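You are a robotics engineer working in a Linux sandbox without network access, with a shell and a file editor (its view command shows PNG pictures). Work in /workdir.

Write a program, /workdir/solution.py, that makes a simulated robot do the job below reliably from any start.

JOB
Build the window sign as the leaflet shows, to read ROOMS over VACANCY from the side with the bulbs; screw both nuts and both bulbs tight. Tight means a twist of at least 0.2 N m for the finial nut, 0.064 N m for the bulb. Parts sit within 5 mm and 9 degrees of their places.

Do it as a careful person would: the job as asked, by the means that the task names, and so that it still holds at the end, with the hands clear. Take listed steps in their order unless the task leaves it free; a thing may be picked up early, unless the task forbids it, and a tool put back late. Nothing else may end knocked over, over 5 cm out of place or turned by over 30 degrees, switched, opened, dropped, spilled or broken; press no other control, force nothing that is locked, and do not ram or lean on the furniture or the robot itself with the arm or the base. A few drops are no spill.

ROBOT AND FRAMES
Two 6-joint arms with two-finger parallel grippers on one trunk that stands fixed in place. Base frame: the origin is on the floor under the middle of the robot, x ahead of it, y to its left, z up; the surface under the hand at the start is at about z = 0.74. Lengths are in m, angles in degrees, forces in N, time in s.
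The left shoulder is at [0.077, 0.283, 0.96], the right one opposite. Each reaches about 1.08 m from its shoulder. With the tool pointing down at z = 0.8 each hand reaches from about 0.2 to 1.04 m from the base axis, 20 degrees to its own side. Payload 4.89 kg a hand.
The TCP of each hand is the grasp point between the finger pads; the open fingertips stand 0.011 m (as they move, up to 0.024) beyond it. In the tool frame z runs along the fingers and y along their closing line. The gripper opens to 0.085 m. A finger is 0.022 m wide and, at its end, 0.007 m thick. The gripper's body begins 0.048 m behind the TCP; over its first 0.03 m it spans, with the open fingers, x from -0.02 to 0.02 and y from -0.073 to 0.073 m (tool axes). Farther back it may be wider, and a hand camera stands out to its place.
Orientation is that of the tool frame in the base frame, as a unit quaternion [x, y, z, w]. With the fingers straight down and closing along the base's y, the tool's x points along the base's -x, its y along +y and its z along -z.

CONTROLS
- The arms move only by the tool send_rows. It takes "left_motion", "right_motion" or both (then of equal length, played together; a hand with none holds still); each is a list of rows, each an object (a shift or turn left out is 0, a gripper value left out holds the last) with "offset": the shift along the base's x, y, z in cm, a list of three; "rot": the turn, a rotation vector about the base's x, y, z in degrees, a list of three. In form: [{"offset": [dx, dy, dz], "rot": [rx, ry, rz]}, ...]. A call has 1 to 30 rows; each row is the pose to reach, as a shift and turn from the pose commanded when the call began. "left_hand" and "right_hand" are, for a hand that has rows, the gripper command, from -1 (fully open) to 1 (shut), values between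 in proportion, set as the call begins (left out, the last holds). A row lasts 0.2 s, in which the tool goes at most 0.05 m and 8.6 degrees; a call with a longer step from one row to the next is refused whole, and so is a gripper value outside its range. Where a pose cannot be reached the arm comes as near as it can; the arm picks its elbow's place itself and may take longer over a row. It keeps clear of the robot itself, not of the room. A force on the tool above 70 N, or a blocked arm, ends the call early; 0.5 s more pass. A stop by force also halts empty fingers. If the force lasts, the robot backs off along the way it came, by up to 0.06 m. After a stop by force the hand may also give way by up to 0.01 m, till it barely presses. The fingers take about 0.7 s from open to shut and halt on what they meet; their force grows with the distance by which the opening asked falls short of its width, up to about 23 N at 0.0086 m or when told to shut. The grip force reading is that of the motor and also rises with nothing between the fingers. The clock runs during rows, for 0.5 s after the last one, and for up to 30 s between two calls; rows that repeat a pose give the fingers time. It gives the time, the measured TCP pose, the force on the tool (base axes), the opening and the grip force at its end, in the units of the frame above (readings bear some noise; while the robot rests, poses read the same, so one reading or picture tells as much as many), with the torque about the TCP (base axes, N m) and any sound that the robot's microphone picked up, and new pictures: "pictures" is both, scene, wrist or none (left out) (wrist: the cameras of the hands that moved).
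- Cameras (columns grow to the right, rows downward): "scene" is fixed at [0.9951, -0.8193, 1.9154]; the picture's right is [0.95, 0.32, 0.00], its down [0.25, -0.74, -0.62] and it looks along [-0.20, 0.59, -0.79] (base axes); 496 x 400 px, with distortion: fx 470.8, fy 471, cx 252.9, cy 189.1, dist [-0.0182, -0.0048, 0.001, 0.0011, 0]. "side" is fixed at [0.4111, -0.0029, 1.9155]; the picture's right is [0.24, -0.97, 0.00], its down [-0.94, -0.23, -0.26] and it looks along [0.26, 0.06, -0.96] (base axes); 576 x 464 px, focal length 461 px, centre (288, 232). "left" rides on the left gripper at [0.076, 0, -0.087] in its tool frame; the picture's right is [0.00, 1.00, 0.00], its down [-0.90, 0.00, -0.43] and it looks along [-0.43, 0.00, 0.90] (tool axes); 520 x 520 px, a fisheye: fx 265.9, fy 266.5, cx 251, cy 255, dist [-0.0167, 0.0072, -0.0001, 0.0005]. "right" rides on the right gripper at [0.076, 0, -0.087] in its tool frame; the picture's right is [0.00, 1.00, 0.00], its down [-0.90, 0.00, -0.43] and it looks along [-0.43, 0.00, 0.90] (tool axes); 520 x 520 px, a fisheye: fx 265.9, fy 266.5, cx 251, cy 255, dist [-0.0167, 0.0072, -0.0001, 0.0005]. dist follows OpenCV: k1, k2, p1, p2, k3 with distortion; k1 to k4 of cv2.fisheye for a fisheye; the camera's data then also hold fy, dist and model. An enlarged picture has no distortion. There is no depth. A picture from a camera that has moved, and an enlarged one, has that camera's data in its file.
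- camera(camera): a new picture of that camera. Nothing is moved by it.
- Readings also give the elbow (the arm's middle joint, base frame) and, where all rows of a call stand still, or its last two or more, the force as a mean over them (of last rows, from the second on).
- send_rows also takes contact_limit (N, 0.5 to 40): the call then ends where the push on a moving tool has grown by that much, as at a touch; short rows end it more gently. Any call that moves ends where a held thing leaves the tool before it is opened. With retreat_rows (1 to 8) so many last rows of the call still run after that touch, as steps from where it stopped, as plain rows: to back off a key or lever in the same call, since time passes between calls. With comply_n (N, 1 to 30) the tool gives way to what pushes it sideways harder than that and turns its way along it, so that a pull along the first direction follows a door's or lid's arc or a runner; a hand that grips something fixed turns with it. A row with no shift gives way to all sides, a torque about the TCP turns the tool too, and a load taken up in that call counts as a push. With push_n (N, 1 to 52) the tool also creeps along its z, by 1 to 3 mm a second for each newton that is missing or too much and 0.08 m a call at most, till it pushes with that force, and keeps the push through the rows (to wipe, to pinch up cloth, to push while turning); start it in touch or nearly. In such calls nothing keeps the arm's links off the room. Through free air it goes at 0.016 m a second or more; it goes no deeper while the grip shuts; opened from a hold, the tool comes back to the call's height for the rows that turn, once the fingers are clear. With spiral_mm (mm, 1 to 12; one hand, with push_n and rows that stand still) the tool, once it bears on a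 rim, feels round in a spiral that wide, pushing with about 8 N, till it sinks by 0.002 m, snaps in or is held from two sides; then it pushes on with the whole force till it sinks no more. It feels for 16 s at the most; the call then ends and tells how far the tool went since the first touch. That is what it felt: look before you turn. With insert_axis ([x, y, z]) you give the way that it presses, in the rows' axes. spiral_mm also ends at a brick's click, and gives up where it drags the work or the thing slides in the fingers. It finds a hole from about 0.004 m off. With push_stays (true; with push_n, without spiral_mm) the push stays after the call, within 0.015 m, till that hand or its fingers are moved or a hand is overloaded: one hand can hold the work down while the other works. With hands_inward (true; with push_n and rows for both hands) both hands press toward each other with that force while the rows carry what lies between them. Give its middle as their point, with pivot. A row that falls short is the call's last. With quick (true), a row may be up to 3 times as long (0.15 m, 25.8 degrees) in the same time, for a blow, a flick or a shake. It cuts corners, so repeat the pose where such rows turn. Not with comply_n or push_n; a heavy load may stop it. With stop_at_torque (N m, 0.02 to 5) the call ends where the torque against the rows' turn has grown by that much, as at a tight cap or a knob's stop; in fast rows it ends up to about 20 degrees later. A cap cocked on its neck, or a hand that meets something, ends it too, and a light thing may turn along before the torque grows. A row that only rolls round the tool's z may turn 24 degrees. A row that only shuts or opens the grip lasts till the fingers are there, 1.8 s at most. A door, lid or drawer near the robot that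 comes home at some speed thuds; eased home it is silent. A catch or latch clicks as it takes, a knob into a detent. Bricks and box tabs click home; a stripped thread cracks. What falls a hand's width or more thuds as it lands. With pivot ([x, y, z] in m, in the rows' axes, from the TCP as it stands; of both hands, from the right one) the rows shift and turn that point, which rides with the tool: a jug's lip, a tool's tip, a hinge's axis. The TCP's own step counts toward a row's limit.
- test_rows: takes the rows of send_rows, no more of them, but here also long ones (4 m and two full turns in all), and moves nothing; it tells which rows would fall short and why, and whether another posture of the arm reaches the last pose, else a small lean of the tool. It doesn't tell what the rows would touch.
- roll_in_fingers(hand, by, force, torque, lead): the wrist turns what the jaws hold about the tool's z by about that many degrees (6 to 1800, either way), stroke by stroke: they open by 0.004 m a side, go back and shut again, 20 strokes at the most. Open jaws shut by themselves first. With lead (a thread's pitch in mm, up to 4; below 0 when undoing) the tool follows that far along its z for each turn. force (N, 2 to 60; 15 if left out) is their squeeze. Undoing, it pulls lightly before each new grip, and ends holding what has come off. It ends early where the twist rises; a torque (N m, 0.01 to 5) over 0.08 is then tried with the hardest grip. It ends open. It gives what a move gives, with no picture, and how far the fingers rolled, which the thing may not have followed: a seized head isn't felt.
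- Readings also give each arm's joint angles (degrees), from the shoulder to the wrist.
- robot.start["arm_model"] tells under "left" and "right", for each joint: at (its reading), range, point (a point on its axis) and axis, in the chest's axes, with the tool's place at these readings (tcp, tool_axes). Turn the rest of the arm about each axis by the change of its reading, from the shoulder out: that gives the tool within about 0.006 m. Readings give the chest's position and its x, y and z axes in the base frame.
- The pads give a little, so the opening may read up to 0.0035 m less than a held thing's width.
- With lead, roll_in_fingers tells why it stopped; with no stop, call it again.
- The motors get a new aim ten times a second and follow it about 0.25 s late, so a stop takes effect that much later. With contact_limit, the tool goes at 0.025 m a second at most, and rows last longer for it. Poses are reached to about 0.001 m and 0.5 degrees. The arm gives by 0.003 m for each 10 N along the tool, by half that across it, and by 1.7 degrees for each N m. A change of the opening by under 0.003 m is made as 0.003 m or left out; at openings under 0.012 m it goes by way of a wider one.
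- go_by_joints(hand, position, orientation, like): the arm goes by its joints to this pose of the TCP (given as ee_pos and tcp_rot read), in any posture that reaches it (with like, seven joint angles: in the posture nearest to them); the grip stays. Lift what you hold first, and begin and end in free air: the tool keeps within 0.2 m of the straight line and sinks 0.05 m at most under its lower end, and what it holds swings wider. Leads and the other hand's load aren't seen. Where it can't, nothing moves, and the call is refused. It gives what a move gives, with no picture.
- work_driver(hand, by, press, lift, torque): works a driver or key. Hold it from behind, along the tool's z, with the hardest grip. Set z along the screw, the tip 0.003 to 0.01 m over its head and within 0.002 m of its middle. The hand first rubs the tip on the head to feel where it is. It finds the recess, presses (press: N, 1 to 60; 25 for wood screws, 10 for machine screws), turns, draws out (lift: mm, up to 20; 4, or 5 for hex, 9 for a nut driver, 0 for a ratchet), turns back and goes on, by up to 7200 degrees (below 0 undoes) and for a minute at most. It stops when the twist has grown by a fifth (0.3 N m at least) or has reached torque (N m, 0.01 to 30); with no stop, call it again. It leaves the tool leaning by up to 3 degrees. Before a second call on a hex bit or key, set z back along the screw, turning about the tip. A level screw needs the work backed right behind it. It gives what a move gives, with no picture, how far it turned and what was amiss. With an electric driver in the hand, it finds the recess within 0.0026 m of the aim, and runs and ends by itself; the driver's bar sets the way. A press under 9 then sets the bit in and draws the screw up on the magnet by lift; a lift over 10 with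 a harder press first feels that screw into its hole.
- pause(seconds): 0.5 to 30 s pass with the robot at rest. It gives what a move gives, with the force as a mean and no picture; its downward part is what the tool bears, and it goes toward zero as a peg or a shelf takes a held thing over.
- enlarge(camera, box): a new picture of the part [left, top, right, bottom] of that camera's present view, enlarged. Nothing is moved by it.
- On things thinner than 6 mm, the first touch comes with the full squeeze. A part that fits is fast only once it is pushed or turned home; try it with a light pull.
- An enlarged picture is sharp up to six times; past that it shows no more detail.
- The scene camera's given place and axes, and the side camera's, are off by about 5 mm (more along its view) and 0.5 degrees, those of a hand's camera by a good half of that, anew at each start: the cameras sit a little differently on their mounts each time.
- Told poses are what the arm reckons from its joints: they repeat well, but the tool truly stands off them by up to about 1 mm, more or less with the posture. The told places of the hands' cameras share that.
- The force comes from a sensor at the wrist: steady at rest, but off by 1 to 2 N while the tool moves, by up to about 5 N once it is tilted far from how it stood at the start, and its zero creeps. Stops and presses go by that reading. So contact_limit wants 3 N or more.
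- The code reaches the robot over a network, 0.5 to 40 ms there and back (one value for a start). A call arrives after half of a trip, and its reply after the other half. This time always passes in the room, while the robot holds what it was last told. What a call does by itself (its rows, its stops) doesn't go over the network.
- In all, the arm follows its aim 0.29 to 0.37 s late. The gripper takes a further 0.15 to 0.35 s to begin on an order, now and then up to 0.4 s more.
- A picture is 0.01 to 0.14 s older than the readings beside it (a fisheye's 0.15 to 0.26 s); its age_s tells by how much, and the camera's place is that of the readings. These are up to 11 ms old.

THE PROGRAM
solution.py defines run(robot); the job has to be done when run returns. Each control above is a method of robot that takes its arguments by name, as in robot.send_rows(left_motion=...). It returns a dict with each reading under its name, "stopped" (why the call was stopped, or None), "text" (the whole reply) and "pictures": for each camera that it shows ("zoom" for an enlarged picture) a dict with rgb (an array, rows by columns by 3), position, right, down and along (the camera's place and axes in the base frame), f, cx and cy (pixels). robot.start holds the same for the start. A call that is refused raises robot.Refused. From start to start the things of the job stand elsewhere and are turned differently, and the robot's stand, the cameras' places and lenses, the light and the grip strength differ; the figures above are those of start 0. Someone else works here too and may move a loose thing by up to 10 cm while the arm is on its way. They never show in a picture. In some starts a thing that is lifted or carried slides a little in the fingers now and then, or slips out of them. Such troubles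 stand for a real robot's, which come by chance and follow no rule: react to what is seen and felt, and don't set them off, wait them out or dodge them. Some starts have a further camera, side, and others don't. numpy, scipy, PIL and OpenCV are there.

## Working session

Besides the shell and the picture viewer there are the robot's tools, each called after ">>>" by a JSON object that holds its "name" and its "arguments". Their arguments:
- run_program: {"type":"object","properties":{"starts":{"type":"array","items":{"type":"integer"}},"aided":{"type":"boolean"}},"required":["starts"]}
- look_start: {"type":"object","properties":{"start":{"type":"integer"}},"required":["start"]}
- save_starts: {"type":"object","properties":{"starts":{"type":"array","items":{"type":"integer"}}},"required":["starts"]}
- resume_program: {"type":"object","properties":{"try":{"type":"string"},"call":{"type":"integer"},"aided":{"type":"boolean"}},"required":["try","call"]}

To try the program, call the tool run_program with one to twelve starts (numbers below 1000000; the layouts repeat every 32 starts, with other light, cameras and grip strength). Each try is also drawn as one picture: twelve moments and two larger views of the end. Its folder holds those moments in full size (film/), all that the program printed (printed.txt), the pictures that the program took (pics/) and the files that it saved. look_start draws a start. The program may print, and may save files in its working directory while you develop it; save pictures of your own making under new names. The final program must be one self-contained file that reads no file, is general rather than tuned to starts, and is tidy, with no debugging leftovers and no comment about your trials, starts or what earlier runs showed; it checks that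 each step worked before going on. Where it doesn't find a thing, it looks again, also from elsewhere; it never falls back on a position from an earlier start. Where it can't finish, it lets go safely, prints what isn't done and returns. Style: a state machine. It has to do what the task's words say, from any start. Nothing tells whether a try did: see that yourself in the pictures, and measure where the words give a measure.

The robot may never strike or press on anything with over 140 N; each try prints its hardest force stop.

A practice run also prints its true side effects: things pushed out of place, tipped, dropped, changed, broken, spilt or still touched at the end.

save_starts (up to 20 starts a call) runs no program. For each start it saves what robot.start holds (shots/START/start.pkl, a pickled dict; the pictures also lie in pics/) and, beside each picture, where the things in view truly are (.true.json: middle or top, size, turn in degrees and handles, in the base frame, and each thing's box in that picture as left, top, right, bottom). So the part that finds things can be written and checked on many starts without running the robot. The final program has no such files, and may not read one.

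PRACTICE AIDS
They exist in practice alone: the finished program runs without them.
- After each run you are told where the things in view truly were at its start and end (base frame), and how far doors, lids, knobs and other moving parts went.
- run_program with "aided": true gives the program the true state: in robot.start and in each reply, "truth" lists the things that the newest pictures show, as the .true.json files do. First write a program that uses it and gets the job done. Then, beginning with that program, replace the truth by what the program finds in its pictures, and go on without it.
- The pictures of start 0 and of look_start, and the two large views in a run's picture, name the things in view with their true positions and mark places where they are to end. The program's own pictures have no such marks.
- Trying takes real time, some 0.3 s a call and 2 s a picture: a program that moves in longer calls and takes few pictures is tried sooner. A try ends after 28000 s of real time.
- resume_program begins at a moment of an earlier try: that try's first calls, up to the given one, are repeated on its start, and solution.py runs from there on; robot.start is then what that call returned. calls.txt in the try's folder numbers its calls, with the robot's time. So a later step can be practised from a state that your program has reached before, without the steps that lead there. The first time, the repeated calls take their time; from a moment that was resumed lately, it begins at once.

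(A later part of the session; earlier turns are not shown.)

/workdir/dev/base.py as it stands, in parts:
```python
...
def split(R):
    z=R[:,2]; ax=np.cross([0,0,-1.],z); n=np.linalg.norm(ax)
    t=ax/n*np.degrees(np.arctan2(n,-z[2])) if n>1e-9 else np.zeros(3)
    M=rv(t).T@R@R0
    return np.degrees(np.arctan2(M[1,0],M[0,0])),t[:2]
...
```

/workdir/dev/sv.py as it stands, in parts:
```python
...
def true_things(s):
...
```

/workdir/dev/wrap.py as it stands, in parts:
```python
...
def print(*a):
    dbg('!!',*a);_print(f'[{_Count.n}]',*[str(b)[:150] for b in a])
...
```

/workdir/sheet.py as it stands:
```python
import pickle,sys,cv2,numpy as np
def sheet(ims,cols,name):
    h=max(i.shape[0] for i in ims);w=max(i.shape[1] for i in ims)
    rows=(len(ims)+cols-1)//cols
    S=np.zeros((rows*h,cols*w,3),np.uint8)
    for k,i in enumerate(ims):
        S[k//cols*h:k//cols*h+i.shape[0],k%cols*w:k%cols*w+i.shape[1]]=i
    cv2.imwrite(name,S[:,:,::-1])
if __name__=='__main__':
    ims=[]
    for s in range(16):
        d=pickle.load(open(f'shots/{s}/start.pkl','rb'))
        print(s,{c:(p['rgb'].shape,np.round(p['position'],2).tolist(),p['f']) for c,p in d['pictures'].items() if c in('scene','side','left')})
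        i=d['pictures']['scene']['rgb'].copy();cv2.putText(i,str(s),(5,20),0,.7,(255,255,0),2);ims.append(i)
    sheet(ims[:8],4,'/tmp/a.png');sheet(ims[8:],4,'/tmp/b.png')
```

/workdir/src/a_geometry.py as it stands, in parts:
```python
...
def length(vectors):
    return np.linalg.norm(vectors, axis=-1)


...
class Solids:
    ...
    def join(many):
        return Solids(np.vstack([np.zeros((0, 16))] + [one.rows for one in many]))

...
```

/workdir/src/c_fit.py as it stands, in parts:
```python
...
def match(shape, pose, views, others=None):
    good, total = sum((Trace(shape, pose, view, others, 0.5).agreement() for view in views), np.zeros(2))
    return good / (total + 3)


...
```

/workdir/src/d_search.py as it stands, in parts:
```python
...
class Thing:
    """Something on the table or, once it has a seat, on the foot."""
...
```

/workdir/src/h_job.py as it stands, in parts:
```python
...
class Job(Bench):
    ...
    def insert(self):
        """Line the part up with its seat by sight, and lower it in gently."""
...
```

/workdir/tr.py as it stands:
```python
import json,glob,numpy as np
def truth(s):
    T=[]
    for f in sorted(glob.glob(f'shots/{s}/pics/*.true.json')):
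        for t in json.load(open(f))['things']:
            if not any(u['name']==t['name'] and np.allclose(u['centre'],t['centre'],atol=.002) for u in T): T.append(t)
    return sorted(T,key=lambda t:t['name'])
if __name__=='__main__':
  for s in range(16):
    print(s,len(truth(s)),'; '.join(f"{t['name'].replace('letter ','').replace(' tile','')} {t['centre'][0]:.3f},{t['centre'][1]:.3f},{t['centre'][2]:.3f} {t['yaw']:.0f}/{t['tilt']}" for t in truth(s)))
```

```bash
cd /workdir && sed -n '/^@479/,/^@520/p;/^@679/,/^@750/p' runs/024_start34/log.txt | grep -v TRUE | cut -c1-170 | head -90
```

```text
@479 p156 t1058 r572 deliver rail 
@479 p156 t1058 r572 approach rail 
  vantage [-80 200 40]
  regard [-0.05 0.03 -0.02] [0.01 0.06 0.01] 0.98 0.98 32.00
  sight foot [-1.65 0.66 -0.06] -0.03 0.63
@483 p158 t1064 r577 insert rail 
  regard [0.01 0.02 0.04] [0.01 0.03 -0.02] 0.97 0.97 32.00
  square 0.07
  regard [-0.01 -0 -0.01] [0 0.05 0] 0.96 0.96 32.00
  sight foot [-0.29 0.04 -0.01] -0.09 0.66
  peck 0 [0.09 0.89 -37.98] [0.34 -0.15 0.17]
  lowered 27.09 [0.3 -1.18] [0.18 -0.11 0.07] [-0.9 -0.9 -2.2] [0 -0.17 -0.01]
  lowered 17.89 [0.1 -0.98] [0.18 -0.11 -0.01] [-1.7 -0.9 0.5] [0.01 -0.22 -0.05]
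  lowered 7.59 [0.5 -1.18] [0.35 -0.11 -0.01] [-0.3 -1.6 -2] [0 -0.1 -0.06]
  lowered 3.69 [2 -1.38] [0.35 -0.11 0.07] [-0.7 -2 -2.4] [-0.14 -0.06 -0.02]
  lowered -0.21 [0.6 -1.08] [0.18 -0.11 0.07] [-0.6 -0.5 -1.4] [0.01 -0.09 0.01]
  regard [-0.03 -0.03 -0.17] [0 0.07 -0.11] 0.96 0.96 32.00
  height 2.51
@508 p161 t1096 r601 inspect rail 
  gauge rail [0.17 -0.71 -2.56] [0.35 -0.14 0.29] 0.94
@511 p163 t1101 r604 choose rail 
@511 p163 t1101 r604 examine nut 
  refit nut [477.97 -70.22 754.28] [-0.12 1.13 0.05] [0 0 0.04] 0.94 T[-0.2 -0.1 0.3] 41/0
@515 p165 t1108 r608 plan nut 
  plan right left nut 1.23 pick (30.75,[0 0 -0]) place [631.68 -263.96 861.1] (7.03,[-0.03 0 0]) [0 0 3]
@515 p165 t1108 r608 pick nut 
  refit nut [477.85 -69.09 754.33] [1.53 -1.19 -0.08] [0 0 0.07] 0.95 T[1.4 -1.3 0.3] 41/0
  shut 26.80 [-0.47 -0.02 0.02] [0.5 -0.1 -1.4] 31.10
  regard [-0.29 -0.23 -0.58] [0.03 0.04 -0] 0.97 0.97 26.80
@524 p167 t1124 r615 deliver nut 
@524 p167 t1124 r615 approach nut 
  vantage [40 -80 40]
  regard [0.07 -0 -0.15] [0.02 0.05 -0] 0.97 0.97 26.80
  sight foot [1.5 -0.85 0.05] -0.04 0.85
@528 p169 t1130 r619 insert nut 
  regard [-0.01 0 0.05] [0.02 -0.01 -0] 0.97 0.97 26.80
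  square 0.00
  regard [-0.09 -0 0.16] [0.02 -0.06 -0] 0.94 0.94 26.80
  sight foot [0.11 -0.17 0.11] -0.03 0.90
  peck 0 [-0.06 -0.38 -13.2] [0.28 -0.08 0.05]
  lowered 0.90 [-0.13 0.37] [0.29 -0.02 0] [0.4 0.1 -1.5] [-0.06 0.06 -0.01]
  regard [0.08 0.01 -0.16] [0.02 0.04 -0] 0.97 0.97 26.80
  height 1.08
@537 p172 t1139 r624 inspect nut 
  gauge left nut [-0.17 -0.06 7.65] [0.05 0.16 -0] 0.85
@540 p174 t1142 r627 choose nut 
@540 p174 t1142 r627 tighten nut 
  refit nut [633.13 -265.11 875.91] [-0.1 0.15 0.34] [0 -0 0.02] 0.91 T[0 -2 0.2] 17/0
  screw right 360 220
  rolled 2151.00 61.00 the twist at the wrist rose to the torque asked for 40.00 [0.12 0.29 0.01] (-108.14,[-0.09 -0.07 0])
  gauge left nut [-0.27 -0.18 0.02] [0.11 0.09 0] 0.89
@587 p177 t1393 r772 choose nut 
@587 p177 t1393 r772 examine nut 
  refit nut [885.25 -128.82 754.3] [-0.31 0.02 0.18] [0 0 -0.02] 0.94 T[-0.1 -1.8 0.5] 71/0
@593 p179 t1407 r778 plan nut 
  plan right right nut 1.94 pick (14.12,[0 0 -0]) place [645.61 98.98 861.08] (36.20,[-0.03 0 0]) [0 0 3]
@593 p179 t1407 r778 pick nut 
  refit nut [884.94 -128.8 754.47] [-0.29 0.34 0.65] [-0 0 -0.03] 0.94 T[-0.3 -1.5 1.1] 71/0
  shut 26.80 [0.05 -0.34 0.25] [0.5 0.3 0.2] 31.10
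  regard [-0.09 -0.24 0.45] [0.02 -0.05 0] 0.96 0.96 26.80
@601 p181 t1418 r784 deliver nut 
@601 p181 t1418 r784 approach nut 
  vantage [-40 120 40]
  regard [-0.13 -0.04 0.23] [-0 0.02 0] 0.95 0.95 26.80
  sight foot [0.24 -0.2 -0.04] 0.04 0.91
@605 p183 t1424 r789 insert nut 
  regard [-0.08 0.01 0.16] [0 0.03 -0] 0.94 0.94 26.80
  square -0.14
  regard [-0.12 0.04 0.15] [0.01 -0.02 -0] 0.85 0.85 26.80
  sight foot [0.03 0.1 0.03] 0.05 0.89
  peck 0 [-0.24 -0.05 -12.82] [-0.08 0.17 -0.23]
  lowered 0.51 [0.13 0.33] [-0.17 0.17 -0.14] [-0.7 1.3 -1.4] [0.09 0.1 0.01]
  regard [0.02 -0.03 0.04] [0.01 -0.04 0] 0.93 0.93 26.80
  height 0.63
@614 p186 t1433 r794 inspect nut 
  gauge right nut [-0.03 0.57 8.27] [0.2 0.55 0] 0.93
@617 p188 t1436 r797 choose nut 
@617 p188 t1436 r797 tighten nut 
  refit nut [645.02 98.87 876.34] [-0.76 1.77 -0.1] [0 -0 0.15] 0.92 T[0.3 0.6 0.2] 93/0
  screw left 360 220
  rolled 2151.00 61.00 the twist at the wrist rose to the torque asked for 40.00 [-0.42 -0.33 0.2] (-105.94,[-0.14 0.18 0])
  gauge right nut [-0.25 0.58 -0.33] [-1.3 0.59 0] 0.70
@665 p191 t1693 r937 choose nut 
@665 p191 t1693 r937 examine board 
  refit board [813.25 -400.36 786.04] [-0.13 0.52 0.07] [-0 -0 0.07] 0.89 T[-0.9 -1.8 0.1] -97/0
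  board side -0.03 0.04
@670 p193 t1705 r943 plan board 
  plan right board 3.66 pick (-96.73,[-0 0 0]) place [639.51 -81.14 841.3] (88.39,[0.12 0.35 -0]) [0 0 46]
@670 p193 t1705 r944 pick board 
  refit board [813.12 -399.84 786.11] [0.18 -0.07 0] [-0 -0 -0.06] 0.98 T[-0.7 -1.9 0.1] -97/0
```

```bash
cd /workdir && cat > lg.py <<'EOF'
# lg.py RUN a b [regex to drop] : log lines between calls
import sys,re,glob
run=glob.glob(f'/workdir/runs/{sys.argv[1]}*')[0];a,b=int(sys.argv[2]),int(sys.argv[3]);drop=sys.argv[4] if len(sys.argv)>4 else 'square|vantage';n=0
for l in open(run+'/log.txt'):
    if l[0]=='@':
        n=int(l.split()[0][1:]);l=' '.join(w for w in l.split() if not re.match(r'[tr]\d',w))
    if a<=n<=b and not re.search(drop,l): print(l.rstrip()[:170])
EOF
cat zp.py; python lg.py 024_start34 679 749 'square|vantage|TRUE'; python zp.py 024_start39 3 0.8 64 65 66
```

```text
# zp.py RUN cols scale p p a:b ... -> /tmp/a.png   (p = ordinal of the enlarged picture; overlay if saved)
import sys,glob,os
from sheet import *
run=glob.glob(f'/workdir/runs/{sys.argv[1]}*')[0];cols=int(sys.argv[2]);sc=float(sys.argv[3]);ims=[]
allf=sorted(glob.glob(f'{run}/pics/*zoom.png'),key=lambda f:int(os.path.basename(f).split('_')[0]))
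off=int(open(f'{run}/offset.txt').read()) if os.path.exists(f'{run}/offset.txt') else 0
for a in sys.argv[4:]:
    raw=a.endswith('r');a=a.rstrip('r')
    lo,hi=(map(int,a.split(':')) if ':' in a else (int(a),int(a)))
    for n in range(lo,hi+1):
        for f in (not raw and sorted(glob.glob(f'{run}/ov{n:04d}*.jpg'))) or [allf[n-1-off]]:
            i=cv2.imread(f)[:,:,::-1].copy()
            if sc!=1:i=cv2.resize(i,None,fx=sc,fy=sc,interpolation=cv2.INTER_AREA)
            cv2.putText(i,os.path.basename(f)[2:-4] if 'ov' in os.path.basename(f) else str(n),(5,18),0,.55,(255,0,255),2);ims.append(i)
print(len(ims));sheet(ims,cols,'/tmp/a.png')
@683 p197 insert board
  regard [0.08 -0.06 -0.1] [-0.01 -0.04 -0.01] 0.93 0.93 8.10
  regard [-0.01 0.01 0.07] [-0.01 -0.09 0.01] 0.94 0.94 8.10
  sight rail [0.89 -0.01 0.22] -0.23 0.78
  peck 0 [1.26 0.32 -18.02] [-0.05 0.06 0.13]
  lowered 10.71 [-0.47 0.28] [-0.08 -0.01 -0.15] [1 2.2 -0.5] [0.06 0.08 -0.02]
  lowered 3.11 [-0.67 0.68] [0.16 -0.26 -0.06] [0.9 -0.5 -0.7] [0.07 0.02 -0.01]
  regard [0.17 0.02 -0.07] [-0.02 0.07 0.15] 0.93 0.93 8.10
  height 4.02
@700 p200 deliver board
@700 p200 approach board
  regard [0.05 -0.03 -0.1] [0.01 0.11 0.02] 0.90 0.90 8.10
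  glance [-0.57 -0.47 1.69] [0.03 0.37 0.02] 0.97 46.27 0.46 T[-0.2 -1.1 0.2] 88/0
  regard [0.57 -0.67 -0.43] [-0.05 0 -0.13] 0.90 0.90 8.10
  sight rail [1.15 0.56 0.17] -0.00 0.89
@708 p204 insert board
  regard [-0.03 0.01 -0.16] [-0.01 -0.01 -0.03] 0.93 0.93 8.10
  regard [-0.05 -0.01 -0.13] [-0 -0.01 0] 0.93 0.93 8.10
  sight rail [-0.62 0.04 0.37] 0.17 0.89
  peck 1 [-0.3 -0.77 -18.29] [0.09 -0.04 -0.22]
  lowered 8.96 [-0.26 0.87] [-0.24 -0.12 0.09] [-0.4 1.4 -0.7] [0.11 -0.06 0]
  lowered 2.26 [0.74 0.67] [0.9 0.35 -0.07] [-1.9 0.1 3.3] [0.37 0.2 -0.03]
  regard [-0.49 -0.18 -3.86] [-0.09 0.98 0.03] 0.75 0.91 8.10
  height 5.94
@726 p207 deliver board
@726 p207 approach board
  regard [-0.07 0.2 0.12] [0.04 0.01 -0.05] 0.92 0.92 8.10
  glance [-0.33 -0.09 2.49] [0.02 -1.24 0.01] 0.94 33.95 1.24 T[0.4 -1.3 0.2] 89/1
  regard [0.19 -0.2 -0.24] [0.01 0 0.01] 0.91 0.91 8.10
  sight rail [-1.02 -0.12 0.19] -0.03 0.86
@734 p211 insert board
  regard [0.05 -0.03 -0.29] [-0 0.03 0.02] 0.89 0.89 8.10
  regard [-0.04 -0 -0.24] [-0 0.03 0] 0.90 0.90 8.10
  sight rail [0.6 -0 0.41] -0.17 0.90
  peck 2 [0.92 0.93 -17.39] [0.36 -0 0.41]
  lowered 6.53 [-0.22 -0.29] [0.42 -0.17 0.2] [0.9 -1.2 -0.7] [-0.01 0.08 -0.05]
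  lowered 1.23 [0.48 0.41] [-0.38 0.01 -0.05] [0.5 -2.7 1.6] [-0.18 0.15 -0.09]
  regard [-0.12 0.01 -0.13] [0 -0.01 -0] 0.92 0.92 8.10
  height 2.81
@747 p214 inspect board
  gauge board [0.72 -0.35 2.01] [-0.32 0.18 0.12] 0.97
3
```

View /tmp/a.png

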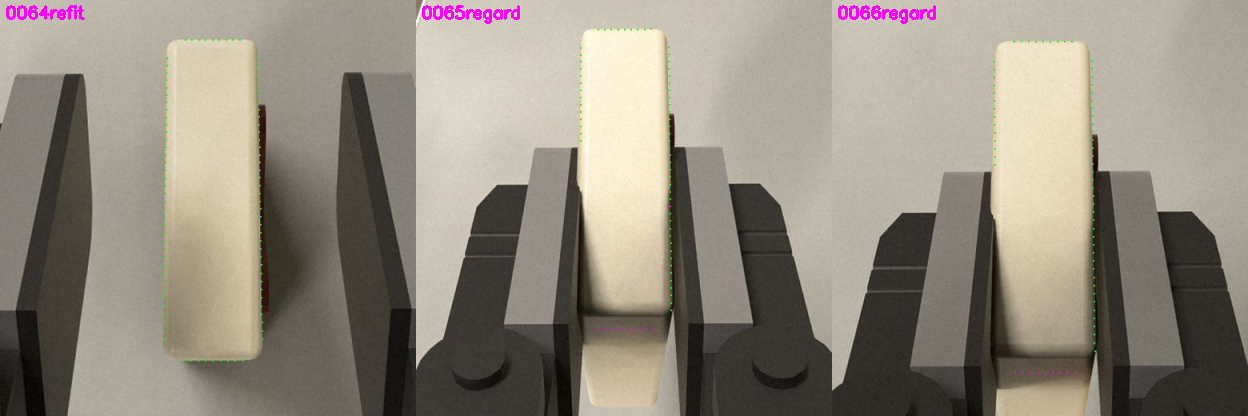

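```bash
cd /workdir && python zp.py 024_start35 3 0.8 137 141 142; cat dev/sv.py | head -30; cat dv.py | head -20
```

```text
3
from dv import *
from tr import truth
def survey(s):
    f=sorted(glob.glob(f'/workdir/runs/*_start{s}/survey.pkl'))[-1]
    L={'left':Lens(),'right':Lens()}
    vs=[View(p,L[n],w) for n,p,w in pickle.load(open(f,'rb'))]
    for l in L.values(): l.learn_cast([v for v in vs if v.lens is l])
    return vs,list(L.values())
KIND={'bulb':'bulb','finial nut':'nut','pillar':'pillar','rooms board':'board','sign foot':'foot','top rail':'rail'}
def true_things(s):
    out=[]
    for t in truth(s%32):
        k=KIND.get(t['name'],'tile');c=np.array(t['centre'])*1000
        th=Thing(k,rest(c[0],c[1],t['yaw'],8 if k=='board' else 0));th.centre=c
        if k=='tile':th.letter=t['name'].split()[1].upper()
        out.append(th)
    return out
import glob,pickle,sys,time
def dbg(*a):
    if VERBOSE: print(*a)
VERBOSE=False
exec(''.join(open(f).read() for f in sorted(glob.glob('/workdir/src/*.py'))))
from sheet import sheet
np.set_printoptions(precision=2,suppress=True,linewidth=170)
def overlay(view,items,others=None,up=1):
    im=cv2.resize(view.rgb.astype(np.uint8),None,fx=up,fy=up,interpolation=cv2.INTER_CUBIC)
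    for shape,pose in items:
        t=Trace(shape,pose,view,others,0.5)
        for p,o,f in zip(t.pixels,t.offset,t.found):
            q=np.round((p+.5)*up-.5).astype(int);im[q[1],q[0]]=(0,255,0) if abs(o)<t.slack and f>.3 else (255,0,255)
            if up>1: im[q[1]+1,q[0]]=im[q[1],q[0]+1]=im[q[1],q[0]]
    return im
def rest(x,y,yaw,z=0): return frame((x,y,TABLE+z),turn(yaw*Z))
import json,os
def loadpic(f):
    d=json.load(open(f[:-4]+'.json'));d['rgb']=cv2.imread(f)[:,:,::-1].copy();return d
def tru(t): return ''
```

View /tmp/a.png

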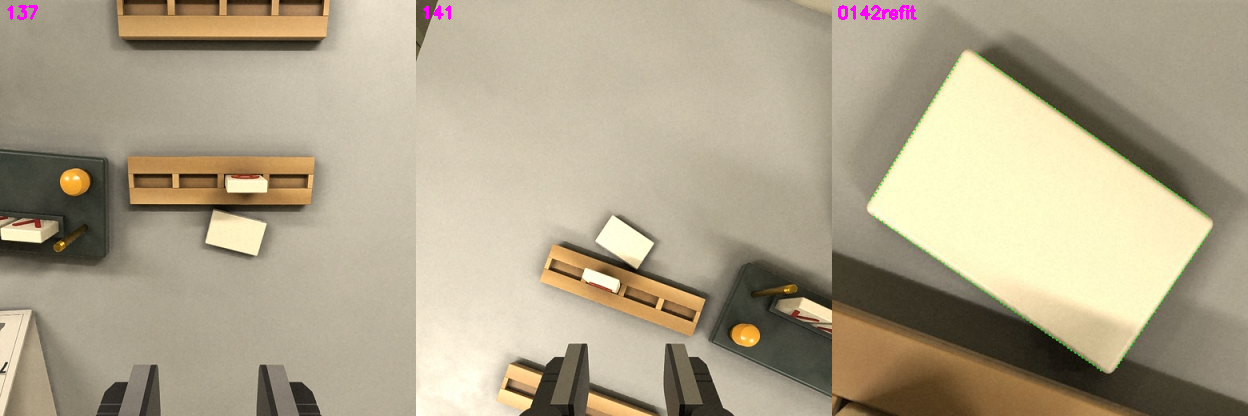

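```bash
cd /workdir && cat > /tmp/t.py <<'EOF'
import sys;sys.path.insert(0,'/workdir');sys.path.insert(0,'/workdir/dev')
from sv import *
for run in sorted(glob.glob('/workdir/runs/01[89]*')+glob.glob('/workdir/runs/024*')):
    s=int(run.split('start')[1]);S=pickle.load(open(run+'/states.pkl','rb'));k=sorted(S)[1]
    th=[Thing(t[0],t[1]) for t in S[k]['things']]
    out=[]
    for t in true_things(s):
        d=min(length((o.middle-t.centre)[:2]) for o in th if o.kind==t.kind)
        if d>4: out.append((t.kind,t.centre,round(d)))
    print(run[-11:],k,out)
EOF
python /tmp/t.py; grep -c . runs/024_start35/calls.txt; grep -h "fingers\b.*slid\|slid" runs/024*/printed.txt | head
```

```text
018_start32 59 []
019_start33 62 []
019_start34 63 []
019_start35 63 []
019_start36 59 []
024_start34 63 []
024_start35 63 []
024_start36 59 []
024_start37 59 []
024_start38 59 []
024_start39 59 []
573
```

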